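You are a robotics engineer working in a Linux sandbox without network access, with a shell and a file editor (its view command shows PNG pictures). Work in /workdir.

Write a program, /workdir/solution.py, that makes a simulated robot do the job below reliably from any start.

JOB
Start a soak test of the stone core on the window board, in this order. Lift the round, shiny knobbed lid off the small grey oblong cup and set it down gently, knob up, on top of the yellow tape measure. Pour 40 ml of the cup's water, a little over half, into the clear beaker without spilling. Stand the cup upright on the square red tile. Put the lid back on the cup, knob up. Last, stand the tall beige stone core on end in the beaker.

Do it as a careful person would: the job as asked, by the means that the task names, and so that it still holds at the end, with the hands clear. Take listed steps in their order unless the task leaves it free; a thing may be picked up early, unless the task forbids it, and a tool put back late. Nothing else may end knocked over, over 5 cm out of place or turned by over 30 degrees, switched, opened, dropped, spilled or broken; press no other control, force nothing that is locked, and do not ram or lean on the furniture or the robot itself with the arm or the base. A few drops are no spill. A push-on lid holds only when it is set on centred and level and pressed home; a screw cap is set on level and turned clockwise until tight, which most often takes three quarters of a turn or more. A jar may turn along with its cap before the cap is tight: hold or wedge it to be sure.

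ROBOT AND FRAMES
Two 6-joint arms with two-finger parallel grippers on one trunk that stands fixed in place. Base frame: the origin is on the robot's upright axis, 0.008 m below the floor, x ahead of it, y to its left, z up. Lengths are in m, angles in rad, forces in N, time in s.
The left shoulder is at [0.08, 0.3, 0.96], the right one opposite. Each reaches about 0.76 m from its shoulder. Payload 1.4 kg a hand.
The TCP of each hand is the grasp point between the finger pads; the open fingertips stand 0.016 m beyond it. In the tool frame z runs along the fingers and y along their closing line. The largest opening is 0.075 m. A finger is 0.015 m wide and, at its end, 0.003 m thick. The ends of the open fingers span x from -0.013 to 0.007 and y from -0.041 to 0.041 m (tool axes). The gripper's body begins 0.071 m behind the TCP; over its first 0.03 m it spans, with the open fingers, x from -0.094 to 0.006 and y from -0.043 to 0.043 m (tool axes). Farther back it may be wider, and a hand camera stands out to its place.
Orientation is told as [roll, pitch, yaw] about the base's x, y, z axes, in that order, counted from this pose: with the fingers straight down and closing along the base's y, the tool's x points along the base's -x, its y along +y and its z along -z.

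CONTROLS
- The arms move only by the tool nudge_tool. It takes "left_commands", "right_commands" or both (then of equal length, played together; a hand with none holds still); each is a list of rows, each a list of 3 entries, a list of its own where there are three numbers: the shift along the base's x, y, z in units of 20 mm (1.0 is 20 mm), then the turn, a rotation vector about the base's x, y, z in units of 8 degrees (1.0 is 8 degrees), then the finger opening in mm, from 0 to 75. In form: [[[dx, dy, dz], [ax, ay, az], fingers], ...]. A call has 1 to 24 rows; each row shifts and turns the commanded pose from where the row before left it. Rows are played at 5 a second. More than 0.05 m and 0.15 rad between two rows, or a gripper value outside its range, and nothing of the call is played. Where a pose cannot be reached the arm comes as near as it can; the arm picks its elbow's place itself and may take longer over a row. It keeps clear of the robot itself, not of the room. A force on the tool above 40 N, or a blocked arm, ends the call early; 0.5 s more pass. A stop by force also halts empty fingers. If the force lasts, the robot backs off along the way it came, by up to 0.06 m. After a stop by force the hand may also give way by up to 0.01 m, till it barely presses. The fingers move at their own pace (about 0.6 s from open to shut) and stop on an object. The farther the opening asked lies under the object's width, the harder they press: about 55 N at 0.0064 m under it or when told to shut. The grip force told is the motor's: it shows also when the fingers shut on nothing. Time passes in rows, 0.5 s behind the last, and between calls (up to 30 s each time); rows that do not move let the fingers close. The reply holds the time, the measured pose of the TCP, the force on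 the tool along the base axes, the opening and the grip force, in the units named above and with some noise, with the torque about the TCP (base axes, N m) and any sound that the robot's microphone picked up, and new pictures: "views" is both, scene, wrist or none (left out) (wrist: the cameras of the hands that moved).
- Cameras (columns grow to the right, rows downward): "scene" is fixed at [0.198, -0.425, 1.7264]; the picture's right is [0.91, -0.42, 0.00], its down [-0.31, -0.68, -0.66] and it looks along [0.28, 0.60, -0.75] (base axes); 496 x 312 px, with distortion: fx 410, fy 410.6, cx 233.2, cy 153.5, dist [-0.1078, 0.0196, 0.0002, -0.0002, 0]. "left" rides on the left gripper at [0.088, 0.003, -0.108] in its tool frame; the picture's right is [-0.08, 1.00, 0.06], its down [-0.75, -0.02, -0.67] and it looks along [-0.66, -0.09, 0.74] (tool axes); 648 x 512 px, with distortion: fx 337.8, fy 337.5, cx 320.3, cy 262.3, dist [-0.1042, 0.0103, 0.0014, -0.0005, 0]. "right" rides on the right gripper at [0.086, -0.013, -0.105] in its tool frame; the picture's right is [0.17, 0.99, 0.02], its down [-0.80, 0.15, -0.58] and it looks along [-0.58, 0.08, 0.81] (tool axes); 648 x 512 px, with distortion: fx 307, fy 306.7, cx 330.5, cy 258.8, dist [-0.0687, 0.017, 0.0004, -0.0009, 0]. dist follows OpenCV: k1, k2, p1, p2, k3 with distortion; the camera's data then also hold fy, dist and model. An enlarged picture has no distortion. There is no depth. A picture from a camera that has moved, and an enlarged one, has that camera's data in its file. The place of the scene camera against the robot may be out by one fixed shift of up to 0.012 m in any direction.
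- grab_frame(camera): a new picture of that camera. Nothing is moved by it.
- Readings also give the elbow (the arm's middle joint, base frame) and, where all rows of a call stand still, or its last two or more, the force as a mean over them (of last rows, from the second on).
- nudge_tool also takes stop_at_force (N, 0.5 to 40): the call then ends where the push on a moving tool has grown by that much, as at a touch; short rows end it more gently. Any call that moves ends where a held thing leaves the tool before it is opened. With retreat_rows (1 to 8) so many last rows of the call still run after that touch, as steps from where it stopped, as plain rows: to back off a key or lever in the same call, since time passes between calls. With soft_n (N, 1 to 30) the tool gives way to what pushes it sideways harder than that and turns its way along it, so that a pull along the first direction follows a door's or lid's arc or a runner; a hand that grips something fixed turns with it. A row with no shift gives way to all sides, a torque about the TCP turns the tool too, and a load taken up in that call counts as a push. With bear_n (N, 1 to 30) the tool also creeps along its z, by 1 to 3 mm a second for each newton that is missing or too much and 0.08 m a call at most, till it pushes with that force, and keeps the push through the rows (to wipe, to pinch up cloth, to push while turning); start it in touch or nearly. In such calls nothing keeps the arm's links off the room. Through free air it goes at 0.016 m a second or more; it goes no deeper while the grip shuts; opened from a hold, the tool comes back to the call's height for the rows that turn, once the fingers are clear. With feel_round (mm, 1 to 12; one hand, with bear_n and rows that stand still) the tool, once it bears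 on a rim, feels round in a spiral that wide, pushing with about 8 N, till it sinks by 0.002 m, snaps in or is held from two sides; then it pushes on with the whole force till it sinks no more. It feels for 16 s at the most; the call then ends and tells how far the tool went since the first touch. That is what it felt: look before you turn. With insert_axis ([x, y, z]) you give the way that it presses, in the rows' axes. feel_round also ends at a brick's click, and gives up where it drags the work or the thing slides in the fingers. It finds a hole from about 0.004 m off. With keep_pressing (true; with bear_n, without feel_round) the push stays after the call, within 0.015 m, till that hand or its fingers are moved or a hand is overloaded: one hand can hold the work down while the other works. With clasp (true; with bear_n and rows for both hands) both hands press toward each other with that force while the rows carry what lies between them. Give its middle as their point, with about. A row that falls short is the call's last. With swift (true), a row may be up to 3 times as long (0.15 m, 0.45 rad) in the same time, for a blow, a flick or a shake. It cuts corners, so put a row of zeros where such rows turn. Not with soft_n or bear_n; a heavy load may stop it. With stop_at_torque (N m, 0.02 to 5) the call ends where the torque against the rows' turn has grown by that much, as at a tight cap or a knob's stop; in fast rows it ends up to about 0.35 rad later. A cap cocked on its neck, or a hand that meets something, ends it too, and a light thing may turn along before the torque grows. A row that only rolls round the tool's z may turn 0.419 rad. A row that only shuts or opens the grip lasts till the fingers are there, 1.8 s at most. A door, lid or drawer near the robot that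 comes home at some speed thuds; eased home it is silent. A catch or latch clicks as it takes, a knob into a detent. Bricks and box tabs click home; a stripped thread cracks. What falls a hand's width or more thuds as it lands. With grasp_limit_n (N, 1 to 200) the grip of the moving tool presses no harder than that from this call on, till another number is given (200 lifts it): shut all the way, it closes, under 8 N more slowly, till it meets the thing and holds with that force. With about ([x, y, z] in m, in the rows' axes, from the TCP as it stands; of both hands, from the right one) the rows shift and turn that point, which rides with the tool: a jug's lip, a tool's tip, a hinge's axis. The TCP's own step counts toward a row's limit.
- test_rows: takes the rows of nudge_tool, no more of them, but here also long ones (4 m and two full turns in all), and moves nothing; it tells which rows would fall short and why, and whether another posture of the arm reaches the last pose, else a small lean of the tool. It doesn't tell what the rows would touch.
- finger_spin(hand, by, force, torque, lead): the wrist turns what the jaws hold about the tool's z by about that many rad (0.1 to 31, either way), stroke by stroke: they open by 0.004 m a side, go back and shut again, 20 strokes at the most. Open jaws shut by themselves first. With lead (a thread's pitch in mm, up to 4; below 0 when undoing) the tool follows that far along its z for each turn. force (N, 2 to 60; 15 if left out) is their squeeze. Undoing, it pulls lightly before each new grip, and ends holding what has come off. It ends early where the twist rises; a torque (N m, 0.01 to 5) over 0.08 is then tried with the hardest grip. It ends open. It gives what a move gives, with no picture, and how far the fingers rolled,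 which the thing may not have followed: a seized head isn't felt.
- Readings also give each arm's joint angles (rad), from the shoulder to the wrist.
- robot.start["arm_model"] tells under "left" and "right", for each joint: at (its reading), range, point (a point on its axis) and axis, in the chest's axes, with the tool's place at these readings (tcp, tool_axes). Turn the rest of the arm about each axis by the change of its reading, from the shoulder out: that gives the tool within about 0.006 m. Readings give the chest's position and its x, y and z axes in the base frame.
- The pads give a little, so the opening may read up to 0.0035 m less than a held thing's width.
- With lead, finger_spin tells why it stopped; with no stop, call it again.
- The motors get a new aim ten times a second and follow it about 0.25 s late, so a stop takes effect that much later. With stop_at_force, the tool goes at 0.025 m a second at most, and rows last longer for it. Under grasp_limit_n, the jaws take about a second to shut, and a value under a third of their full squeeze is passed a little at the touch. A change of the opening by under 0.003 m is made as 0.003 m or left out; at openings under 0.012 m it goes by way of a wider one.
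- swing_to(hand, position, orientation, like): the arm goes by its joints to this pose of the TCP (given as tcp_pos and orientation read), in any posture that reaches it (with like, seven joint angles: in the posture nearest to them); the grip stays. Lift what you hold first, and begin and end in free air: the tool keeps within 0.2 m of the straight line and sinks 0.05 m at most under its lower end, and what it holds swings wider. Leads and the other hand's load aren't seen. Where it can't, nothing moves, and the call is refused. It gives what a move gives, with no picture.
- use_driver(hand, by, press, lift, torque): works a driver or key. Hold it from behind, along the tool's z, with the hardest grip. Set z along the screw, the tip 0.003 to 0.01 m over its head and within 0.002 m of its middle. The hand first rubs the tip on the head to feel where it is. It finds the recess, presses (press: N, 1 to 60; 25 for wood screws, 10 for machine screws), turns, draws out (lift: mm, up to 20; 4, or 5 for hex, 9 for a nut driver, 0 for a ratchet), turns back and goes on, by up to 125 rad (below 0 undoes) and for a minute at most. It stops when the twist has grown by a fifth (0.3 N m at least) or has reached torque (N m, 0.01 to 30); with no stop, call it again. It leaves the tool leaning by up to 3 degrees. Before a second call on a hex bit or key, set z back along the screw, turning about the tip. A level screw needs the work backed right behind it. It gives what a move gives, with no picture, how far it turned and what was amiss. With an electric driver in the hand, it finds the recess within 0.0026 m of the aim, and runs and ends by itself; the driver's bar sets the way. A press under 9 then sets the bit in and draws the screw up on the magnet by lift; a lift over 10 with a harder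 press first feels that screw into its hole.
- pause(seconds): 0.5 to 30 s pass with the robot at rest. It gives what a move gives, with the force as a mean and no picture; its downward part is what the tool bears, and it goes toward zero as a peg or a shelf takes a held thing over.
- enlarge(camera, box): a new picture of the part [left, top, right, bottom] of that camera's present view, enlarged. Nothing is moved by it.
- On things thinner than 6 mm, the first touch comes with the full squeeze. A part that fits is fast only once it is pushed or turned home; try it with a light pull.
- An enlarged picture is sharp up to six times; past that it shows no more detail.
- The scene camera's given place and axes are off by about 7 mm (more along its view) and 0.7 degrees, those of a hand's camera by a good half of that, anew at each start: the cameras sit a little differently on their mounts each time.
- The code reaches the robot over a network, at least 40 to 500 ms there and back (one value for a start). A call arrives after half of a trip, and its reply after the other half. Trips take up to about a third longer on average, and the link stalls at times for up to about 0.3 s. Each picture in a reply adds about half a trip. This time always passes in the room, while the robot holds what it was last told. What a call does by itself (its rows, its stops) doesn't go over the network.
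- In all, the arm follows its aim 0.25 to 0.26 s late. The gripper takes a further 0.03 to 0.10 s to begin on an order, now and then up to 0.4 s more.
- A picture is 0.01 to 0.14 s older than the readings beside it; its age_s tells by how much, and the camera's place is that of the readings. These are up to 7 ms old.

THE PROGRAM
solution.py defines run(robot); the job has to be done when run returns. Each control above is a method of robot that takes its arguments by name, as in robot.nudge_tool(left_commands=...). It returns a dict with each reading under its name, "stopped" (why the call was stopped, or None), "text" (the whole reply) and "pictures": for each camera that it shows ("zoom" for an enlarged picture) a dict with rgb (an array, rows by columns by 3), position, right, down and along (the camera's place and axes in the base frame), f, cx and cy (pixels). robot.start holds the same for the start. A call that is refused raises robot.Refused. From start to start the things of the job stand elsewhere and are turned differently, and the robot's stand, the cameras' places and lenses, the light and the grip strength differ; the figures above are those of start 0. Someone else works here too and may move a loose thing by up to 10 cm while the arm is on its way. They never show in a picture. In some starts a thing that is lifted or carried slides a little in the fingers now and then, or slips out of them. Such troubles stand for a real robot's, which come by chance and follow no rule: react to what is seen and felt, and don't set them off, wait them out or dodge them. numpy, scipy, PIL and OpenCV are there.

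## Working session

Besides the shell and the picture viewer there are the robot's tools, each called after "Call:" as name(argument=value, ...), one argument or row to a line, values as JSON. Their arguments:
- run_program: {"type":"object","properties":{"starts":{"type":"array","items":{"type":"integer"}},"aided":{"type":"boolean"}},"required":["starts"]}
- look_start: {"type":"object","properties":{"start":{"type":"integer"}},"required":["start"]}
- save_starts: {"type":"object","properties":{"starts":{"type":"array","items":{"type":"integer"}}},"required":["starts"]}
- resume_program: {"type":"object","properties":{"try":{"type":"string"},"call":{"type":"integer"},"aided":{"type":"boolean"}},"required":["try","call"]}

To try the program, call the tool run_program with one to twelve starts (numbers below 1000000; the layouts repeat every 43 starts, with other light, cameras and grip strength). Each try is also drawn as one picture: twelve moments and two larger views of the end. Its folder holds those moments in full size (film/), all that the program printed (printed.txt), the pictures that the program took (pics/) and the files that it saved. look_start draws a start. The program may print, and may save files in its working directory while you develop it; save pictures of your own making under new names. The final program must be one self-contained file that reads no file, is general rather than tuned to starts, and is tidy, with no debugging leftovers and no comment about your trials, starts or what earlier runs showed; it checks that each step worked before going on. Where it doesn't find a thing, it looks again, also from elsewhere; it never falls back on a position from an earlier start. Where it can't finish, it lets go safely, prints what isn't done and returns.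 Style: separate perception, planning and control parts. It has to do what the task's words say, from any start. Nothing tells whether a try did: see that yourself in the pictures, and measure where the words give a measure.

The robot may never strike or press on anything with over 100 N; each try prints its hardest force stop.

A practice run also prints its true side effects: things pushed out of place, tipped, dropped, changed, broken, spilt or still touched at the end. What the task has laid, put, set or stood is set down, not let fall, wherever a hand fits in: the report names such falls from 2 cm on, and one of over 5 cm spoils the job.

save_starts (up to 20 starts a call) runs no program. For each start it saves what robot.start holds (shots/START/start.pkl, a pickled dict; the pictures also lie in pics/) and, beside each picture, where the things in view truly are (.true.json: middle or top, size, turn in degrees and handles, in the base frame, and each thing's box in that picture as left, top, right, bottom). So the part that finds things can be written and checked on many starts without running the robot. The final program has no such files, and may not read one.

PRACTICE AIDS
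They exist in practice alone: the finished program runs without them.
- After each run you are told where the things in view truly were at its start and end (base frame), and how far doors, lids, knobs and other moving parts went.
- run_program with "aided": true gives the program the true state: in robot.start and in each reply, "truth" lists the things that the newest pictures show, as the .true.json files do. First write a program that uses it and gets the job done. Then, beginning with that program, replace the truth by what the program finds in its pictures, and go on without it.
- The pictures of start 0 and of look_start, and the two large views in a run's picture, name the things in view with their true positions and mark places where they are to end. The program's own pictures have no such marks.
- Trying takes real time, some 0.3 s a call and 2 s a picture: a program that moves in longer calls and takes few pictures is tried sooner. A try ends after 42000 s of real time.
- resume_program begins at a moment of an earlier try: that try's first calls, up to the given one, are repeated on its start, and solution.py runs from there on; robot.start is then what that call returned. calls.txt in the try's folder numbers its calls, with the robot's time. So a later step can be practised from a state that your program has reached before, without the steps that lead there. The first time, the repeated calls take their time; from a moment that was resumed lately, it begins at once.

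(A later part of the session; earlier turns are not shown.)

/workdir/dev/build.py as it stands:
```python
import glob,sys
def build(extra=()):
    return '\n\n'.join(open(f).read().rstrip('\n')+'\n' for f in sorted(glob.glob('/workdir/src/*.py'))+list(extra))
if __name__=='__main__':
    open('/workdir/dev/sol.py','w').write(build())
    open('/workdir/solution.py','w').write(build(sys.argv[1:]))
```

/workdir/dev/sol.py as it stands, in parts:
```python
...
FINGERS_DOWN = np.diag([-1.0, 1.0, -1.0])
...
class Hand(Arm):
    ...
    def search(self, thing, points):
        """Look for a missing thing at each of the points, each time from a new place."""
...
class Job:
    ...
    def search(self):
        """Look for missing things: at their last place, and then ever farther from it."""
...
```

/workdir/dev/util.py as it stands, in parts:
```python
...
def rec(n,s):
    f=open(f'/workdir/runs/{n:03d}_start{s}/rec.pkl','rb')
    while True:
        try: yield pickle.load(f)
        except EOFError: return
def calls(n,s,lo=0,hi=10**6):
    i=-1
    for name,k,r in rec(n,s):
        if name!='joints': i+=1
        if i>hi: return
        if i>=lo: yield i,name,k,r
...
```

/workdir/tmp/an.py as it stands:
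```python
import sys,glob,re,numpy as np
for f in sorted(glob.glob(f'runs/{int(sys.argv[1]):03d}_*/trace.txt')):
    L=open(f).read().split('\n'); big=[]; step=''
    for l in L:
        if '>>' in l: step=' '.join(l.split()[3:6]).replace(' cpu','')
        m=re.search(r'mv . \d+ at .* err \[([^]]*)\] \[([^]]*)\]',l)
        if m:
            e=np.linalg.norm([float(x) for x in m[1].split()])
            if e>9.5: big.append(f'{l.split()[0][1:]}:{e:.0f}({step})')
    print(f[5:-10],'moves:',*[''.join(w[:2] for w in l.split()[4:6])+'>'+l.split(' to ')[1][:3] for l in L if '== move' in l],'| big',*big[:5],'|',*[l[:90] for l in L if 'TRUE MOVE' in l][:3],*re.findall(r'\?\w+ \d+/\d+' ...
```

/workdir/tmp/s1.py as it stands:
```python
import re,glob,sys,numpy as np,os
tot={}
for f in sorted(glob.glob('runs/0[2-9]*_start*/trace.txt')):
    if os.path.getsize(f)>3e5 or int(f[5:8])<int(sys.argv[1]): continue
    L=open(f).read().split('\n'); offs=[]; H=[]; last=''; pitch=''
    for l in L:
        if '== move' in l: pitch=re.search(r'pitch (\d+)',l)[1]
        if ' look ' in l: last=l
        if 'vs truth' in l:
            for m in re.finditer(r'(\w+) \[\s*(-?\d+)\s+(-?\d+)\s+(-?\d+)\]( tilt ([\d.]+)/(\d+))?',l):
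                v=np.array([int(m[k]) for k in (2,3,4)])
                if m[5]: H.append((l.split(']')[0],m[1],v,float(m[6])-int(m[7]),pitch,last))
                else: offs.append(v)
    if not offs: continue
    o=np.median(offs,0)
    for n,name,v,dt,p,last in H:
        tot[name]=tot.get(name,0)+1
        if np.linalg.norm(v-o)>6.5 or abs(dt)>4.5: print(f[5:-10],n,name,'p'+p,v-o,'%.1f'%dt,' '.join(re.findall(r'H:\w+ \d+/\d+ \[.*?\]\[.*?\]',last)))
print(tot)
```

Call:
run_program(
  starts=[383,426,469,344,347,373,386],
  aided=true,
)

```text
start 383: the program ran to its end; ended at 291 s after 180 calls; force stops 0; side effects: none; picture: runs/037_start383/film.png
truly, at the start (base frame, m): plug middle [0.638, -0.116, 0.945], turned -177.0 degrees; tape measure middle [0.63, 0.074, 0.884], turned -151.0 degrees; gauging cup middle [0.638, -0.116, 0.894], turned -177.0 degrees; test beaker middle [0.742, -0.02, 0.902], turned 120.0 degrees; lifted quarry tile middle [0.779, 0.256, 0.867], turned -173.0 degrees; stone core middle [0.574, -0.258, 0.929], turned 142.0 degrees; yellow card middle [0.421, -0.172, 0.858], its own corners [[0.418, -0.135, 0.857], [0.384, -0.178, 0.857], [0.423, -0.209, 0.857], [0.457, -0.166, 0.857]], 100% lying open; scrap of red barrier tape middle [0.465, -0.274, 0.862], its own corners [[0.406, -0.219, 0.857], [0.385, -0.266, 0.86], [0.524, -0.329, 0.859], [0.545, -0.284, 0.857]], 83% lying open; tape measure hook middle [0.593, 0.053, 0.869], slid to -0.0 (shut 0.0, open 0.074)
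truly, at the end (base frame, m): plug middle [0.772, 0.256, 0.965], turned -128.0 degrees; tape measure middle [0.63, 0.074, 0.884], turned -151.0 degrees; gauging cup middle [0.768, 0.257, 0.914], turned 171.0 degrees; test beaker middle [0.742, -0.02, 0.902], turned 120.0 degrees; lifted quarry tile middle [0.779, 0.256, 0.867], turned -173.0 degrees; stone core middle [0.744, -0.021, 0.933], turned -178.0 degrees; yellow card middle [0.421, -0.172, 0.858], its own corners [[0.418, -0.135, 0.857], [0.384, -0.178, 0.857], [0.423, -0.209, 0.857], [0.457, -0.166, 0.857]], 100% lying open; scrap of red barrier tape middle [0.465, -0.274, 0.862], its own corners [[0.406, -0.219, 0.857], [0.385, -0.266, 0.86], [0.524, -0.329, 0.86], [0.545, -0.284, 0.857]], 83% lying open
truly, parts that move: tape measure hook slides from 0 (shut) to 74 (open) mm: -0 at the start, -0 to -0 on the way, -0 at the end; laser level head turns from 0 (shut) to 360 (open) degrees: 0 at the start, 0 to 0 on the way, 0 at the end; laser level power button slides from 0 (shut) to 3 (open) mm: -0 at the start, -0 to -0 on the way, -0 at the end; front window right casement turns from 0 (shut) to 75 (open) degrees: 0 at the start, 0 to 0 on the way, 0 at the end
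Done: find the things
Done: set the lid on the tape measure
Poured 38.8 ml of 70.6 ml.
Done: pour 40 ml into the beaker and stand the cup on the tile
Done: put the lid back on the cup
Done: stand the core in the beaker
Done: check that all still stands in its place

start 426: the program ran to its end; ended at 356 s after 177 calls; force stops 0; side effects: none; picture: runs/037_start426/film.png
truly, at the start (base frame, m): plug middle [0.638, -0.116, 0.945], turned -177.0 degrees; tape measure middle [0.63, 0.074, 0.884], turned -151.0 degrees; gauging cup middle [0.638, -0.116, 0.894], turned -177.0 degrees; test beaker middle [0.742, -0.02, 0.902], turned 120.0 degrees; lifted quarry tile middle [0.779, 0.256, 0.867], turned -173.0 degrees; stone core middle [0.574, -0.258, 0.929], turned 142.0 degrees; yellow card middle [0.421, -0.172, 0.858], its own corners [[0.418, -0.135, 0.857], [0.384, -0.178, 0.857], [0.423, -0.209, 0.857], [0.457, -0.166, 0.857]], 100% lying open; scrap of red barrier tape middle [0.465, -0.274, 0.862], its own corners [[0.406, -0.218, 0.858], [0.385, -0.266, 0.86], [0.524, -0.329, 0.86], [0.545, -0.284, 0.857]], 84% lying open; tape measure hook middle [0.593, 0.053, 0.869], slid to -0.0 (shut 0.0, open 0.074)
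truly, at the end (base frame, m): plug middle [0.764, 0.256, 0.965], turned -139.0 degrees; tape measure middle [0.63, 0.074, 0.884], turned -151.0 degrees; gauging cup middle [0.765, 0.257, 0.914], turned 171.0 degrees; test beaker middle [0.742, -0.02, 0.902], turned 120.0 degrees; lifted quarry tile middle [0.779, 0.256, 0.867], turned -173.0 degrees; stone core middle [0.744, -0.019, 0.933], turned -178.0 degrees; yellow card middle [0.421, -0.172, 0.858], its own corners [[0.418, -0.135, 0.857], [0.384, -0.178, 0.857], [0.423, -0.209, 0.857], [0.457, -0.166, 0.857]], 100% lying open; scrap of red barrier tape middle [0.465, -0.273, 0.862], its own corners [[0.406, -0.218, 0.858], [0.385, -0.266, 0.86], [0.524, -0.329, 0.86], [0.545, -0.284, 0.857]], 85% lying open
truly, parts that move: tape measure hook slides from 0 (shut) to 74 (open) mm: -0 at the start, -0 to -0 on the way, -0 at the end; laser level head turns from 0 (shut) to 360 (open) degrees: 0 at the start, 0 to 0 on the way, 0 at the end; laser level power button slides from 0 (shut) to 3 (open) mm: -0 at the start, -0 to -0 on the way, -0 at the end; front window right casement turns from 0 (shut) to 75 (open) degrees: 0 at the start, 0 to 0 on the way, 0 at the end
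Done: find the things
Done: set the lid on the tape measure
Poured 38.1 ml of 71.3 ml.
Done: pour 40 ml into the beaker and stand the cup on the tile
Done: put the lid back on the cup
Done: stand the core in the beaker
Done: check that all still stands in its place

start 469: the program ran to its end; ended at 286 s after 169 calls; force stops 0; side effects: none; picture: runs/037_start469/film.png
truly, at the start (base frame, m): plug middle [0.638, -0.116, 0.945], turned -177.0 degrees; tape measure middle [0.63, 0.074, 0.884], turned -151.0 degrees; gauging cup middle [0.638, -0.116, 0.894], turned -177.0 degrees; test beaker middle [0.742, -0.02, 0.902], turned 120.0 degrees; lifted quarry tile middle [0.779, 0.256, 0.867], turned -173.0 degrees; stone core middle [0.574, -0.258, 0.929], turned 142.0 degrees; yellow card middle [0.421, -0.172, 0.858], its own corners [[0.418, -0.135, 0.857], [0.384, -0.178, 0.857], [0.423, -0.209, 0.857], [0.457, -0.166, 0.857]], 100% lying open; scrap of red barrier tape middle [0.465, -0.274, 0.862], its own corners [[0.406, -0.219, 0.857], [0.385, -0.266, 0.86], [0.524, -0.329, 0.86], [0.545, -0.284, 0.857]], 83% lying open; tape measure hook middle [0.593, 0.053, 0.869], slid to -0.0 (shut 0.0, open 0.074)
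truly, at the end (base frame, m): plug middle [0.768, 0.257, 0.965], turned -128.0 degrees; tape measure middle [0.631, 0.074, 0.884], turned -151.0 degrees; gauging cup middle [0.768, 0.257, 0.914], turned 171.0 degrees; test beaker middle [0.742, -0.02, 0.902], turned 120.0 degrees; lifted quarry tile middle [0.779, 0.256, 0.867], turned -173.0 degrees; stone core middle [0.744, -0.016, 0.933], turned -177.0 degrees; yellow card middle [0.421, -0.172, 0.858], its own corners [[0.418, -0.135, 0.857], [0.384, -0.178, 0.857], [0.423, -0.209, 0.857], [0.457, -0.166, 0.857]], 100% lying open; scrap of red barrier tape middle [0.465, -0.274, 0.862], its own corners [[0.406, -0.218, 0.857], [0.385, -0.266, 0.86], [0.524, -0.329, 0.86], [0.545, -0.284, 0.857]], 84% lying open
truly, parts that move: tape measure hook slides from 0 (shut) to 74 (open) mm: -0 at the start, -0 to -0 on the way, -0 at the end; laser level head turns from 0 (shut) to 360 (open) degrees: 0 at the start, 0 to 0 on the way, 0 at the end; laser level power button slides from 0 (shut) to 3 (open) mm: -0 at the start, -0 to -0 on the way, -0 at the end; front window right casement turns from 0 (shut) to 75 (open) degrees: 0 at the start, 0 to 0 on the way, 0 at the end
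Done: find the things
Done: set the lid on the tape measure
Poured 38.9 ml of 71.3 ml.
Done: pour 40 ml into the beaker and stand the cup on the tile
Done: put the lid back on the cup
Done: stand the core in the beaker
Done: check that all still stands in its place

start 344: the program ran to its end; ended at 258 s after 164 calls; force stops 0; side effects: none; picture: runs/037_start344/film.png
truly, at the start (base frame, m): plug middle [0.442, -0.056, 0.961], turned 100.0 degrees; tape measure middle [0.431, 0.08, 0.899], turned 145.0 degrees; gauging cup middle [0.442, -0.056, 0.91], turned 100.0 degrees; test beaker middle [0.55, 0.109, 0.918], turned 87.0 degrees; lifted quarry tile middle [0.505, 0.3, 0.883], turned 157.0 degrees; stone core middle [0.543, -0.148, 0.945], turned -9.0 degrees; yellow card middle [0.402, -0.178, 0.874], its own corners [[0.381, -0.148, 0.873], [0.374, -0.202, 0.873], [0.424, -0.208, 0.873], [0.43, -0.154, 0.873]], 100% lying open; scrap of red barrier tape middle [0.493, -0.242, 0.878], its own corners [[0.414, -0.227, 0.873], [0.421, -0.278, 0.877], [0.572, -0.258, 0.875], [0.567, -0.209, 0.873]], 81% lying open; tape measure hook middle [0.398, 0.103, 0.885], slid to -0.0 (shut 0.0, open 0.07); laser level middle [0.584, 0.573, 0.993], turned -111.0 degrees
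truly, at the end (base frame, m): plug middle [0.509, 0.299, 0.981], turned 141.0 degrees; tape measure middle [0.431, 0.08, 0.899], turned 145.0 degrees; gauging cup middle [0.509, 0.3, 0.93], turned -180.0 degrees; test beaker middle [0.55, 0.109, 0.918], turned 87.0 degrees; lifted quarry tile middle [0.505, 0.3, 0.883], turned 157.0 degrees; stone core middle [0.552, 0.109, 0.949], turned 1.0 degrees; yellow card middle [0.402, -0.178, 0.874], its own corners [[0.381, -0.148, 0.873], [0.374, -0.202, 0.873], [0.424, -0.208, 0.873], [0.43, -0.154, 0.873]], 100% lying open; laser level middle [0.584, 0.573, 0.993], turned -111.0 degrees; scrap of red barrier tape middle [0.493, -0.242, 0.878], its own corners [[0.414, -0.227, 0.873], [0.421, -0.278, 0.877], [0.572, -0.258, 0.875], [0.567, -0.209, 0.873]], 81% lying open; tape measure hook middle [0.398, 0.103, 0.885], slid to -0.0 (shut 0.0, open 0.07)
truly, parts that move: tape measure hook slides from 0 (shut) to 70 (open) mm: -0 at the start, -0 to -0 on the way, -0 at the end; laser level power button slides from 0 (shut) to 3 (open) mm: -0 at the start, -0 to -0 on the way, -0 at the end; laser level head turns from 0 (shut) to 360 (open) degrees: 0 at the start, 0 to 0 on the way, 0 at the end; front window right casement turns from 0 (shut) to 75 (open) degrees: 0 at the start, 0 to 0 on the way, 0 at the end
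Done: find the things
Done: set the lid on the tape measure
Poured 39.7 ml of 72.1 ml.
Done: pour 40 ml into the beaker and stand the cup on the tile
Done: put the lid back on the cup
Done: stand the core in the beaker
Done: check that all still stands in its place

start 347: the program ran to its end; ended at 272 s after 159 calls; force stops 0; side effects: none; picture: runs/037_start347/film.png
truly, at the start (base frame, m): plug middle [0.545, 0.077, 0.963], turned 87.0 degrees; tape measure middle [0.447, 0.041, 0.902], turned 22.0 degrees; gauging cup middle [0.545, 0.077, 0.912], turned 87.0 degrees; test beaker middle [0.42, 0.247, 0.92], turned -151.0 degrees; lifted quarry tile middle [0.439, 0.467, 0.885], turned 180.0 degrees; stone core middle [0.579, -0.026, 0.947], turned -7.0 degrees; yellow card middle [0.405, -0.095, 0.876], its own corners [[0.377, -0.07, 0.875], [0.382, -0.124, 0.875], [0.432, -0.12, 0.875], [0.427, -0.065, 0.875]], 100% lying open; scrap of red barrier tape middle [0.507, -0.139, 0.88], its own corners [[0.427, -0.14, 0.875], [0.444, -0.188, 0.879], [0.588, -0.138, 0.877], [0.572, -0.091, 0.875]], 81% lying open; laser level power button middle [0.358, 0.687, 0.917], slid to -0.0 (shut 0.0, open 0.003); laser level middle [0.425, 0.677, 0.995], turned -99.0 degrees
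truly, at the end (base frame, m): plug middle [0.443, 0.471, 0.983], turned 97.0 degrees; tape measure middle [0.447, 0.041, 0.902], turned 22.0 degrees; gauging cup middle [0.443, 0.47, 0.932], turned 41.0 degrees; test beaker middle [0.42, 0.247, 0.92], turned -151.0 degrees; lifted quarry tile middle [0.439, 0.467, 0.885], turned 180.0 degrees; stone core middle [0.424, 0.245, 0.951], turned -17.0 degrees; laser level power button middle [0.358, 0.687, 0.917], slid to -0.0 (shut 0.0, open 0.003); laser level middle [0.425, 0.677, 0.995], turned -99.0 degrees
truly, parts that move: laser level power button slides from 0 (shut) to 3 (open) mm: -0 at the start, -0 to -0 on the way, -0 at the end; laser level head turns from 0 (shut) to 360 (open) degrees: 0 at the start, 0 to 0 on the way, 0 at the end; front window right casement turns from 0 (shut) to 75 (open) degrees: 0 at the start, 0 to 0 on the way, 0 at the end; tape measure hook slides from 0 (shut) to 73 (open) mm: -0 at the start, -0 to -0 on the way, -0 at the end
Done: find the things
Done: set the lid on the tape measure
Poured 42.0 ml of 73.7 ml.
Done: pour 40 ml into the beaker and stand the cup on the tile
Done: put the lid back on the cup
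Done: stand the core in the beaker
Done: check that all still stands in its place

start 373: the program ran to its end; ended at 257 s after 159 calls; force stops 0; side effects: none; picture: runs/037_start373/film.png
truly, at the start (base frame, m): plug middle [0.618, -0.089, 0.957], turned -179.0 degrees; tape measure middle [0.567, -0.003, 0.895], turned -175.0 degrees; gauging cup middle [0.618, -0.089, 0.906], turned -179.0 degrees; test beaker middle [0.574, 0.158, 0.913], turned -146.0 degrees; lifted quarry tile middle [0.651, 0.344, 0.878], turned 28.0 degrees; stone core middle [0.71, -0.023, 0.941], turned -150.0 degrees; yellow card middle [0.55, -0.175, 0.869], its own corners [[0.527, -0.147, 0.868], [0.524, -0.201, 0.868], [0.574, -0.204, 0.868], [0.577, -0.149, 0.868]], 100% lying open; scrap of red barrier tape middle [0.646, -0.233, 0.874], its own corners [[0.565, -0.223, 0.868], [0.576, -0.274, 0.872], [0.725, -0.244, 0.87], [0.716, -0.195, 0.868]], 81% lying open; laser level middle [0.68, 0.586, 0.989], turned -107.0 degrees; laser level head middle [0.685, 0.584, 1.023], turned to 0.0 degrees (shut 0.0, open 360.0)
truly, at the end (base frame, m): plug middle [0.654, 0.344, 0.977], turned -140.0 degrees; tape measure middle [0.568, -0.003, 0.895], turned -174.0 degrees; gauging cup middle [0.653, 0.345, 0.926], turned 179.0 degrees; test beaker middle [0.574, 0.158, 0.913], turned -146.0 degrees; lifted quarry tile middle [0.651, 0.344, 0.878], turned 28.0 degrees; stone core middle [0.576, 0.159, 0.945], turned -140.0 degrees
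truly, parts that move: laser level head turns from 0 (shut) to 360 (open) degrees: 0 at the start, 0 to 0 on the way, 0 at the end; tape measure hook slides from 0 (shut) to 73 (open) mm: -0 at the start, -0 to -0 on the way, -0 at the end; front window right casement turns from 0 (shut) to 75 (open) degrees: 0 at the start, 0 to 0 on the way, 0 at the end; laser level power button slides from 0 (shut) to 3 (open) mm: -0 at the start, -0 to -0 on the way, -0 at the end
Done: find the things
Done: set the lid on the tape measure
Poured 45.6 ml of 72.1 ml.
Done: pour 40 ml into the beaker and stand the cup on the tile
Done: put the lid back on the cup
Done: stand the core in the beaker
Done: check that all still stands in its place

start 386: the program ran to its end; ended at 302 s after 173 calls; force stops 0; side effects: none; picture: runs/037_start386/film.png
truly, at the start (base frame, m): plug middle [0.505, 0.019, 0.949], turned 96.0 degrees; tape measure middle [0.38, 0.045, 0.887], turned 7.0 degrees; gauging cup middle [0.505, 0.019, 0.898], turned 96.0 degrees; test beaker middle [0.48, 0.231, 0.906], turned -60.0 degrees; lifted quarry tile middle [0.47, 0.432, 0.871], turned 175.0 degrees; stone core middle [0.463, -0.083, 0.933], turned 130.0 degrees; laser level middle [0.487, 0.641, 0.981], turned -109.0 degrees; yellow card middle [0.328, -0.114, 0.862], its own corners [[0.305, -0.085, 0.861], [0.3, -0.139, 0.861], [0.35, -0.144, 0.861], [0.355, -0.089, 0.861]], 100% lying open; scrap of red barrier tape middle [0.421, -0.176, 0.866], its own corners [[0.341, -0.163, 0.861], [0.35, -0.213, 0.865], [0.5, -0.19, 0.863], [0.493, -0.141, 0.861]], 81% lying open
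truly, at the end (base frame, m): plug middle [0.47, 0.432, 0.969], turned 106.0 degrees; tape measure middle [0.379, 0.044, 0.887], turned 7.0 degrees; gauging cup middle [0.47, 0.432, 0.918], turned 10.0 degrees; test beaker middle [0.48, 0.231, 0.906], turned -60.0 degrees; lifted quarry tile middle [0.47, 0.432, 0.871], turned 175.0 degrees; stone core middle [0.484, 0.229, 0.937], turned 159.0 degrees; laser level middle [0.487, 0.641, 0.981], turned -109.0 degrees; scrap of red barrier tape middle [0.421, -0.176, 0.866], its own corners [[0.341, -0.163, 0.861], [0.35, -0.213, 0.865], [0.5, -0.19, 0.863], [0.493, -0.141, 0.861]], 81% lying open; yellow card middle [0.328, -0.114, 0.862], its own corners [[0.305, -0.085, 0.861], [0.3, -0.139, 0.861], [0.35, -0.144, 0.861], [0.355, -0.089, 0.861]], 100% lying open
truly, parts that move: laser level head turns from 0 (shut) to 360 (open) degrees: 0 at the start, 0 to 0 on the way, 0 at the end; front window right casement turns from 0 (shut) to 75 (open) degrees: 0 at the start, 0 to 0 on the way, 0 at the end; tape measure hook slides from 0 (shut) to 70 (open) mm: -0 at the start, -0 to -0 on the way, -0 at the end; laser level power button slides from 0 (shut) to 3 (open) mm: -0 at the start, -0 to -0 on the way, -0 at the end
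Done: find the things
Done: set the lid on the tape measure
Poured 41.9 ml of 72.9 ml.
Done: pour 40 ml into the beaker and stand the cup on the tile
Done: put the lid back on the cup
Done: stand the core in the beaker
Done: check that all still stands in its place
```

```bash
cd /workdir; cat tmp/p1.py; export OMP_NUM_THREADS=1; python3 tmp/s1.py 37; python3 tmp/an.py 37 | cut -c1-200 | head -20; grep -A14 "left pour" runs/037_start373/trace.txt | cut -c1-170
```

```text
import sys,pickle,glob; sys.path.insert(0,'/workdir/dev')
from util import *; from sol import *
import re
np.set_printoptions(precision=1,suppress=True,linewidth=200)
for d in sorted(sum([glob.glob('runs/%03d_*'%n) for n in eval(sys.argv[1])],[])):
    L=open(d+'/trace.txt').read().split('\n'); W=[l.split()[-1] for l in L if '== water' in l]
    for i,l in enumerate(L):
        if re.search(r'mv . 24 ',l) and any('pour' in x for x in L[i-22:i]) and any(re.search(r'tilt [45]\d',x) for x in L[i-8:i]):
            T=[x for x in L[i-8:i] if 'vs truth' in x][-1]; t=lambda x:int(re.search(r' (\d+)s\]',x).group(1))
            print(d[5:],W,re.search(r'tilt \S+',T).group(0),'dt',t(l)-t(L[i-1]),'settles',sum('mv' in x for x in L[L.index(T):i]),'before',[x for x in L[:i] if ' mv ' in x][-1].split('err')[1][:-10],'after',l.split('err')[1][:-10])
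{'lid': 56, 'cup': 54, 'core': 44}
037_start344 moves: leli>tap ricu>spo lecu>spo lecu>til leli>cup leco>bea | big 137:10(left take core) |
037_start347 moves: leli>tap lecu>spo lecu>til leli>cup leco>bea | big | [53 94s] !! TRUE MOVE gauging cup [0.545, 0.077, 0.912] [0.541, 0.076, 0.912] 0
037_start373 moves: rili>tap rili>tap lecu>til leli>cup rico>bea | big 80:11(left inspect tile) 82:11(left inspect tile) 83:12(left inspect tile) 130:14(right take core) |
037_start383 moves: rili>tap rili>tap ricu>spo lecu>til leli>cup rico>bea | big 131:13(left inspect cup) |
037_start386 moves: leli>tap leco>spo lecu>spo lecu>til leli>cup leco>bea | big |
037_start426 moves: rili>tap leli>tap ricu>spo lecu>til leli>cup rico>bea | big 95:10(left inspect beaker) 98:13(left inspect beaker) 102:15(left inspect tile) 103:12(left inspect tile) |
037_start469 moves: rili>tap rili>tap ricu>spo lecu>til leli>cup rico>bea | big |
[70 116s] >> left pour cpu 25
[70 116s] >> left inspect beaker cpu 25
[72 123s]    mv l 26 at [561 260 978] err [1.5 0.5 4.8] [-0.2 -0.9  0.3] open 58.8
[73 123s]      align True [0.7 0.1 0.9] [-0.  -0.2 -0. ]
[73 123s]    look H:cup 99/97 [-0.6  0.2 -0.7][-0.6 -1.  -0.1] +core 100/82 [ 1.2 -1.5 -0.7] +beak 85/88 [ 0.1 -0.6  0. ] +tile 50/96 [ 0.5 -1.  -0.5]
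[73 123s]      vs truth core [ 5 -7 -2] beak [ 4 -7 -1] tile [ 6 -7 -2] cup [ 5 -7 -2] tilt 4.0/4
[74 126s]    mv l 8 at [ 530  192 1043] err [1.  0.3 3.6] [ 0.2 -0.4  0.1] open 58.8
[75 128s]    mv l 11 at [ 532  183 1041] err [0.  0.  4.3] [-0.2 -0.6 -0.1] open 58.8
[76 128s]    look H:cup 98/98 [-1.7 -0.3  0.1][-0.5 -2.2 -0.6] +lid 100/79 [-0.9 -0.9 -0.1] +tape 46/84 [-1.2  0.2 -0.1] +core 35/94 [ 0.3 -0.3  0. ] +beak 63/87 [ 0.4 -0
[76 128s]      vs truth lid [ 5 -7 -1] tape [ 4 -6 -1] core [ 5 -7 -2] beak [ 5 -7 -1] tile [ 6 -7 -2] cup [ 5 -7 -1] tilt 45.1/47
[77 130s]    mv l 1 at [ 533  183 1040] err [-0.7  0.4 -1.6] [-0.1 -0.1 -0.1] open 58.8
[78 135s]    mv l 24 at [ 534  178 1034] err [ 2.2 -0.1  2. ] [-0.  -0.7  0.3] open 58.8
[79 138s]    mv l 13 at [ 532  191 1042] err [ 1.8 -0.1  7. ] [-0.2 -1.4 -0.1] open 58.8
[79 138s] >> left put cpu 26
[79 138s] >> left inspect tile cpu 26
```

```bash
cd /workdir && cat > tmp/p2.py <<'E'
import sys,pickle,glob,os,re; sys.path.insert(0,'/workdir/dev')
from util import *; from sol import *
np.set_printoptions(precision=1,suppress=True,linewidth=200)
vec=lambda x:np.array(x.split(),float); rows=[]
for d in sorted(sum([glob.glob('runs/%03d_*'%n) for n in (21,23,24,36,37)],[])):
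    if os.path.getsize(d+'/trace.txt')>3e5 or not os.path.exists(d+'/rec.pkl'): continue
    L=open(d+'/trace.txt').read().split('\n'); W=[float(l.split()[-1]) for l in L if '== water' in l]
    if len(W)<2: continue
    for i,l in enumerate(L):
        if re.search(r'mv . 24 ',l) and any('pour' in x for x in L[i-22:i]) and any(re.search(r'tilt [45]\d',x) for x in L[i-8:i]):
            T=[x for x in L[i-8:i] if 'vs truth' in x][-1]; K=[x for x in L[i-9:i] if ' look ' in x][-1]; c=int(l[1:].split()[0]); side='left' if ' mv l' in l else 'right'
            e,t=map(float,re.search(r'tilt (\S+)/(\S+)',T).groups()); m=re.search(r'H:cup \d+/(\d+) \[(.*?)\]\[(.*?)\]',K)
            (_,_,k,r),=[x for x in calls(int(d[5:8]),int(d[14:]),c,c) if x[1]!='joints']
            R=Rotation.from_euler('xyz',r[side+'_orientation']).as_matrix()@FINGERS_DOWN
            ax=np.sum([x[1] for x in k[side+'_commands'][:12]],0)*[1,1,0]; ax/=norm(ax)
            er=lambda x:vec(re.findall(r'\[(.*?)\]',x.split('err')[1])[1])@ax
            b=[x for x in L[:i] if ' mv ' in x][-1]
            rows.append((W[0]-W[1],t-e,R@vec(m[3])@ax,er(b),er(l),W[0],abs(R[:,1]@ax)))
            print(d[5:],'%.1f'%rows[-1][0],np.array(rows[-1][1:]),m[1]); break
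A=np.array(rows); np.save('tmp/doses.npy',A); print(A[:,0].mean(),A[:,0].std(),np.corrcoef(A.T)[:2].round(2).tolist())
E
python3 tmp/p2.py
```

```text
021_start21 31.4 [-2.8 -2.6 -0.5 -0.2 70.6  0.7] 95
021_start25 35.3 [-1.8 -0.7 -0.5  0.1 74.5  0.5] 98
021_start28 38.8 [-0.7 -1.8  0.2  0.1 71.3  0.7] 90
021_start30 41.9 [ 0.2  0.6  0.   0.4 72.9  0.5] 85
021_start31 41.1 [ 0.6 -0.3 -0.5  0.3 72.1  0.7] 92
021_start56 41.8 [ 0.8  0.  -0.1 -0.  69.8  0.7] 96
021_start62 41.1 [ 0.4 -0.3  0.1  0.1 71.3  0.7] 90
021_start66 35.9 [-1.2 -1.3  0.1  0.2 72.1  0.7] 91
023_start112 41.9 [ 0.2 -0.5 -0.5  0.1 72.1  0.7] 92
023_start88 40.4 [ 0.1  0.2  0.1  0.5 72.1  0.7] 77
023_start89 39.6 [ 0.6 -0.8 -0.4 -0.  72.1  0.7] 92
023_start91 41.1 [ 0.2 -0.1 -0.3  0.5 71.3  0.5] 94
023_start93 38.9 [ 0.3 -0.9 -0.5 -0.2 70.6  0.5] 96
023_start95 39.7 [ 0.9  0.2 -0.6  0.2 72.9  0.5] 89
023_start97 38.1 [ 0.3 -1.4 -0.4 -0.  71.3  0.5] 82
024_start103 40.3 [ 1.   0.1 -0.1 -0.1 71.3  0.6] 89
024_start109 41.1 [ 0.4 -0.1 -0.2 -0.  71.3  0.7] 93
024_start115 40.4 [-0.2 -2.4 -0.   0.1 70.6  0.7] 91
024_start118 39.6 [ 0.  -0.  -0.4  0.3 69.8  0.7] 67
024_start131 39.0 [-0.4  0.2 -0.6  0.2 72.9  0.6] 73
024_start137 40.3 [ 0.4 -0.  -0.3  0.4 71.3  0.7] 83
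024_start98 37.4 [-0.9 -0.3 -0.2  0.1 71.3  0.5] 87
036_start211 41.1 [ 0.9 -2.3  0.1  0.1 70.6  0.3] 96
036_start254 38.1 [-0.1 -0.1  0.1  0.1 71.3  0.3] 96
036_start297 35.2 [-0.1  0.1 -0.4  0.  70.6  0.3] 96
036_start307 44.0 [ 0.9  0.2  0.1  0.1 71.3  0.5] 89
036_start324 41.8 [-0.3 -0.6  0.2  0.5 71.3  0.7] 91
036_start329 43.3 [ 1.1 -0.2 -0.1  0.6 71.3  0.7] 94
036_start340 41.9 [ 0.3  0.3 -0.   0.4 72.9  0.3] 99
037_start344 39.6 [ 0.2 -0.7 -0.3  0.3 72.1  0.6] 95
037_start347 42.0 [ 0.5 -0.4 -0.2  0.4 73.7  0.5] 74
037_start373 45.5 [ 1.9 -1.5 -0.1 -0.1 72.1  0.6] 98
037_start383 38.9 [-0.1 -0.  -0.6 -0.1 70.6  0.3] 96
037_start386 41.9 [ 0.3 -1.  -0.3  0.2 72.9  0.8] 93
037_start426 38.1 [-0.3 -0.8 -0.   0.2 71.3  0.3] 94
037_start469 38.8 [-0.1 -1.  -0.4  0.1 71.3  0.3] 97
39.86944444444444 2.6265545073816607 [[1.0, 0.84, 0.29, 0.32, 0.38, 0.1, 0.15], [0.84, 1.0, 0.33, 0.14, 0.14, -0.05, -0.04]]
```

```bash
cd /workdir; python3 dev/build.py && awk 'length>100{print FILENAME": "FNR}' solution.py; python3 -m pyflakes solution.py 2>&1 | head; python3 - <<'E'
import ast,re,collections
s=open('/workdir/solution.py').read(); t=ast.parse(s)
names=set()
for n in ast.walk(t):
    if isinstance(n,(ast.FunctionDef,ast.ClassDef)): names.add(n.name)
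    if isinstance(n,ast.Name) and isinstance(n.ctx,ast.Store): names.add(n.id)
    if isinstance(n,ast.Attribute) and isinstance(n.ctx,ast.Store): names.add(n.attr)
    if isinstance(n,ast.alias): names.add(n.asname or n.name)
c=collections.Counter(re.findall(r'\w+',s)); print([n for n in names if c[n]<2])
print([l for l in s.split('\n') if re.search(r'\b(truth|trial|layout|debug|open\(|pickle|run \d|start \d)',l)])
E
cat src/00_head.py src/20_robot.py; sed -n '130,231p' src/35_board.py
```

```text
python3.13: No module named pyflakes
[]
[]
"""Start a soak test: lid aside, 40 ml into the beaker, cup on the tile, lid back, core in.

The parts, in order: geometry, models of the robot and the things, perception, planning,
control, and the job itself. Lengths are in m, angles in rad, poses are 4 x 4 matrices.
"""
from contextlib import contextmanager, suppress
from copy import copy
from dataclasses import dataclass, field, replace
from functools import cached_property, lru_cache, partial
from itertools import combinations, product, zip_longest

import cv2
import numpy as np
from numpy.linalg import inv, norm
from scipy.optimize import brentq
from scipy.signal import find_peaks
from scipy.spatial import ConvexHull
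from scipy.spatial.transform import Rotation

DEG = np.pi / 180
ML = 1e-6
DOSE = 40 * ML
UP = np.array([0.0, 0.0, 1.0])


class Trouble(Exception):
    """A step did not work."""


class BadGrip(Trouble):
    """A hand can't do its task with the grip that it has."""


class NoPlan(Trouble):
    """As things seem to stand, no hand can do a task."""


class NoOutlook(Trouble):
    """A hand can't go where its camera would show a thing."""
# ======================================================================================
# Model of the robot
# ======================================================================================

JOINTS = [0, 1, 3, 4, 5, 6]
FINGERS_DOWN = np.diag([-1.0, 1.0, -1.0])
WIDE_OPEN = 0.075

# One finger in the tool frame, with y counted outward from its pad.
FINGER = np.array([
    [0.007, 0, 0.016], [0.007, 0.004, 0.016], [-0.008, 0, 0.016], [-0.008, 0.004, 0.016],
    [0.007, 0, -0.071], [0.007, 0.025, -0.071], [0.007, 0.025, -0.053],
    [-0.088, 0, -0.071], [-0.088, 0.025, -0.071]])
PALM = box((-0.094, 0.006), (-0.047, 0.047), (-0.102, -0.071))
MOTOR = box((-0.074, -0.014), (-0.03, 0.03), (-0.16, -0.1))
CAMERA = box((-0.014, 0, 0.014), (-0.014, 0.014), (-0.03, -0.015, 0))
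ARM_RADIUS = 0.04
# The outer end of the swivel's motor, from the swivel: x along its axis, y along the wrist's.
KNUCKLE = box([-0.1], (-0.03, 0.03), (-0.035, 0.035))
DECK = box((-0.3, 0.16), (-0.45, 0.45), (0, 0.9))
# The room that the left arm takes up at rest.
AT_REST = np.r_[box((-0.06, 0.04), (0.2, 0.3), (0.9, 1.35)),
                box((0.15, 0.3), (0.39, 0.53), (0.9, 1.35))]
# The edges of a finger that the hand's camera sees, as chains of points.
FINGER_EDGES = [[[0.0061, 0.0009, 0.0147], [0.0056, 0.0029, 0.015], [0.0061, 0.0075, -0.0128],
                 [0.0066, 0.0237, -0.0531]],
                [[-0.0171, 0.0002, 0.0029], [-0.0511, 0.0025, -0.0347]]]


def aimed(pitch, heading, roll=0.0):
    """Tool rotations: the fingers swung up from straight down toward a heading, and rolled."""
    return about(2, heading) @ about(1, -np.asarray(pitch)) @ FINGERS_DOWN @ about(2, roll)


def both_fingers(points, opening):
    """Points of one finger, on each of the two fingers."""
    return [(np.asarray(points) + [0, opening / 2, 0]) * [1, side, 1] for side in (1, -1)]


@lru_cache(16)
def hand_solids(opening):
    """The hand's parts in the tool frame."""
    return [Solid(part) for part in both_fingers(FINGER, opening) + [PALM, MOTOR]]


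@dataclass
class Posture:
    """What an arm's motors tell at one moment, its load (kg), and the way each joint last went."""
    tool: np.ndarray
    joints: np.ndarray
    opening: float = WIDE_OPEN
    load: float = 0.0
    way: np.ndarray = field(default_factory=lambda: np.zeros(6))


class Linkage:
    """The kinematics of one arm. Joint angles are counted alike for both arms."""

    MASSES = np.array([1.4, 1.0, 0.85, 0.6])

    def __init__(self, start, side):
        model = start["arm_model"][side]
        mirror = -1 if side == "left" else 1
        ranges = np.array(model["range"])[JOINTS].T - [0, 0, 0, 0, np.pi / 2, 0]
        self.limits = np.sort(ranges * [mirror, 1, 1, 1, mirror, mirror], axis=0)
        foot, shoulder, elbow, wrist, swivel, roll = np.array(model["point"])[JOINTS]
        axes, tcp = np.array(model["tool_axes"]), np.array(model["tcp"])
        self.base = np.r_[foot[:2], shoulder[2]] + start["chest position"]
        self.tilt = np.eye(3)
        self.offset = norm((shoulder - foot)[:2])
        self.upper, self.fore = norm(elbow - shoulder), norm(wrist - elbow)
        self.straight = model["at"][3] - np.arccos(
            (elbow - shoulder) @ (wrist - elbow) / self.upper / self.fore)
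        self.neck = norm(np.cross(swivel - wrist, model["axis"][5]))
        self.swivel = np.array([axes[0] @ (roll - tcp), 0, axes[2] @ (swivel - tcp)])

    def forward(self, joints):
        """The tool's pose, the places of shoulder, elbow, wrist and swivel, the joints' axes."""
        q = np.moveaxis(joints, -1, 0)
        yaw = self.tilt @ about(2, q[0])
        neck = yaw @ about(1, q[1] + q[2] + q[3])
        tool = neck @ about(0, q[4]) @ about(2, q[5])
        shoulder = self.base + self.offset * yaw[..., 0]
        elbow = shoulder + self.upper * (yaw @ about(1, q[1]))[..., 2]
        wrist = elbow + self.fore * (yaw @ about(1, q[1] + q[2] - self.straight))[..., 2]
        swivel = wrist + self.neck * neck[..., 2]
        axes = [yaw[..., 2], yaw[..., 1], yaw[..., 1], yaw[..., 1], neck[..., 0], tool[..., 2]]
        return (pose(swivel - tool @ self.swivel, tool),
                np.stack([shoulder, elbow, wrist, swivel], -2), np.stack(axes, -2))

    def inverse(self, tool):
        """Joint angles for tool poses, and the angle left to the nearest limit or full stretch."""
        swivel = (apply(tool, self.swivel) - self.base) @ self.tilt
        yaw = bearing(swivel)
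        local = about(2, -yaw) @ self.tilt.T @ tool[..., :3, :3]
        neck = np.arctan2(local[..., 0, 2], local[..., 2, 2]) % (2 * np.pi)
        out = norm(swivel[..., :2], axis=-1) - self.offset - self.neck * np.sin(neck)
        up = swivel[..., 2] - self.neck * np.cos(neck)
        cosine = (out**2 + up**2 - self.upper**2 - self.fore**2) / (2 * self.upper * self.fore)
        bend = np.arccos(np.clip(cosine, -1, 1))
        shoulder = np.arctan2(out, up) - np.arctan2(
            self.fore * np.sin(bend), self.upper + self.fore * np.cos(bend))
        elbow = bend + self.straight
        joints = np.stack([yaw, shoulder, elbow, neck - shoulder - elbow,
                           -np.arcsin(np.clip(local[..., 1, 2], -1, 1)),
                           np.arctan2(local[..., 1, 0], local[..., 1, 1])], -1)
        spare = np.minimum(joints - self.limits[0], self.limits[1] - joints)
        spare[..., 4] -= 0.2
        return joints, np.minimum(spare.min(-1), (bend - 0.3) / 2 - np.maximum(cosine - 1, 0))

    def torques(self, joints, load, masses=MASSES):
        """The torque of gravity on each joint, from the links' masses and a load (kg)."""
        tool, places, axes = self.forward(joints)
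        shoulder, elbow, wrist, swivel = np.moveaxis(places, -2, 0)
        centres = np.stack([(shoulder + elbow) / 2, (elbow + wrist) / 2, swivel,
                            apply(tool, PALM.mean(0)), tool[..., :3, 3]], -2)
        pivots = np.array([0, 0, 1, 2, 3, 3])
        borne = 9.81 * np.r_[masses, load] * (np.arange(5) >= pivots[:, None])
        levers = borne @ centres - borne.sum(1)[:, None] * places[..., pivots, :]
        return (np.cross(levers, -UP) * axes).sum(-1)


class ArmErrors:
    """How an arm and its camera truly stand against their readings.

    The values: six joint offsets, a shift and a tilt of the arm's base, and the step that
    corrects the camera's place in the tool frame.
    """

    OFFSETS, SHIFT, TILT, MOUNT = slice(0, 6), slice(6, 9), slice(9, 11), slice(11, 17)
    SPREAD = np.array([0.01] * 3 + [0.05] * 3 + [0.008] * 3 + [0.003, 0.02]
                      + [0.0005] * 3 + [0.005] * 3)
    DRIFT = np.array([0.0004] * 3 + [0.001] * 3 + [0] * 11)
    # The gears' give (rad for each N m), and their play toward gravity and against the last move.
    GIVE = np.array([0, 0.00065, 0.0012, 0.0046, 0.0046, 0.0046])
    PLAY = np.array([0, 0, 0, 0, 0.0028, 0])
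    BACKLASH = np.array([0.0024, 0, 0, 0, 0.0006, 0.0006])

    def __init__(self, linkage):
        self.nominal = linkage
        self.values, self.covariance = np.zeros(len(self.SPREAD)), np.diag(self.SPREAD**2)

    @property
    def linkage(self):
        """The arm's kinematics, from where its base truly stands."""
        linkage = copy(self.nominal)
        linkage.base = linkage.base + self.values[self.SHIFT]
        linkage.tilt = turn([*self.values[self.TILT], 0])
        linkage.limits = np.clip(linkage.limits + self.values[self.OFFSETS], *linkage.limits)
        return linkage

    def offsets(self, joints, load, way):
        """The true joint angles less their readings."""
        torques = self.nominal.torques(joints, load)
        return (self.values[self.OFFSETS] + self.GIVE * torques
                + self.PLAY * np.tanh(torques / 0.05) - self.BACKLASH * way)

    def true_tool(self, posture):
        """Where the tool truly is."""
        offsets = self.offsets(posture.joints, posture.load, posture.way)
        return self.linkage.forward(posture.joints + offsets)[0]

    def correct(self, camera, posture):
        """The true poses of the hand's camera and of the tool."""
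        tool, mount = self.true_tool(posture), inv(posture.tool) @ camera
        return tool @ nudged(np.eye(4), self.values[self.MOUNT]) @ mount, tool
    view.errors.values[ArmErrors.MOUNT] = step_between(np.eye(4), mount)


# From the front edge of the board to the dust sheet before the window.
BOARD_DEPTH = 0.266


class Board:
    """The board's height, pattern and extent, from views of one hand, whose errors come with it."""

    def __init__(self, views, height):
        self.height = height
        errors = views[0].errors
        prior = np.r_[errors.values, height], np.diag(np.r_[errors.SPREAD, 0.04]**2)
        self._adopt(views, prior[0])
        for reach, apart in ((36, 2), (6, len(views))):
            links = self._links(views, reach, apart)
            if len(links) < 4:
                raise Trouble("the window board isn't in sight")
            values, covariance = estimate(*prior, partial(self._misfit, views, links), 5)
            self._adopt(views, values)
            errors.covariance = covariance[:-1, :-1]
        self.frame = self._corner(views)
        self.pattern = self._mosaic(views)

    def _adopt(self, views, values):
        views[0].errors.values, self.height = values[:-1], values[-1]
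        for view in views:
            view.place()

    def _links(self, views, reach, apart):
        """Pairs of views, with rays of the first and pixels of the second to the same spots."""
        patterns, links = [Pattern.of(view, self.height) for view in views], []
        for i, j in combinations(range(len(views)), 2):
            cells = patterns[i].match(patterns[j], reach) if j - i <= apart else None
            if cells:
                first, second = (view.project(FINE.places(spots, self.height))
                                 for view, spots in zip((views[i], views[j]), cells))
                links.append((views[i], views[i].lens.rays(first), views[j], second))
        return links

    def _misfit(self, views, links, values):
        self._adopt(views, values)
        return np.vstack([second.project(first.cast(rays, self.height)) - pixels
                          for first, rays, second, pixels in links]) / 3

    def _corner(self, views):
        """A frame at the right end of the board's front edge, with y along that edge."""
        edges = overhead_grain(views, self.height)
        xs, ys = np.arange(0.2, 0.65, 0.002), np.arange(-0.5, 0.5, 0.004)

        def lines(rotation):
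            return np.column_stack(grid(xs, 0, self.height)) + ys[:, None, None] * rotation[:, 1]

        def strengths(rotation):
            found = sample(edges, COARSE.cells(lines(rotation))) @ doubled(rotation[:, 0])
            return cv2.blur(found, (3, 1)).sum(0)

        rotation = max(about(2, np.arange(-48, 48, 0.3) * DEG),
                       key=lambda each: strengths(each).max())
        front = lines(rotation)[ys < 0, strengths(rotation).argmax()]
        found = sample(overhead_grain(views, self.height, 0.001), COARSE.cells(front[None]))[0]
        # The edge begins behind a stretch that is in view and shows none.
        evidence = np.cumsum((found @ doubled(rotation[:, 0]) - 0.8) * found.any(1))
        stretch = 15
        end = stretch + (2 * evidence[stretch:] - evidence[:-stretch]).argmin()
        return pose(front[end], rotation)

    def covers(self, points, border=0.0):
        """Whether points lie over the board."""
        x, y, _ = np.moveaxis(apply(inv(self.frame), points), -1, 0)
        return (x > border) & (x < BOARD_DEPTH - border) & (y > 0.4 * x + border)

    def _mosaic(self, views):
        """Blend the views where they agree: there the board lies bare."""
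        patterns = [Pattern.of(view, self.height) for view in views]
        votes = np.zeros((len(views), *FINE.size[::-1]), np.uint8)
        for i, j in combinations(range(len(views)), 2):
            votes[[i, j]] += patterns[i].agrees(patterns[j])
        total = votes.sum(0, dtype=np.float32)
        image = sum(np.float32(pattern.image) * count for pattern, count in zip(patterns, votes))
        return Pattern(np.uint8((image + 0.128) / (total + 0.001)),
                       (total >= 2) & self.covers(FINE.plane(self.height)))

    def align(self, view, screens, reach=10):
        """Correct the errors of a view's camera by the part of the board that it shows."""
        view.place()
        cells = self.pattern.match(Pattern.of(view, self.height, screens), reach)
        if cells is None:
            return False
        spots, seeming = (FINE.places(each, self.height) for each in cells)
        pixels, errors = view.project(seeming), view.errors

        def misfit(values):
            errors.values = values
            view.place()
            return (view.project(spots) - pixels) / 2

        errors.values, errors.covariance = estimate(
            errors.values, errors.covariance + np.diag(errors.DRIFT**2), misfit, 3)
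        view.place()
        return True
```

```bash
cd /workdir && python3 dev/build.py && cp solution.py tmp/solution_038.py && md5sum solution.py && grep -c "_say\|_Spy" solution.py; tail -3 solution.py; ls runs | grep -E "start(5[0-9][0-9])$"
```

```text
27d8ecbe1a0dda5f6b21071a01f46c8a  solution.py
0

def run(robot):
    Job(robot).run()
```

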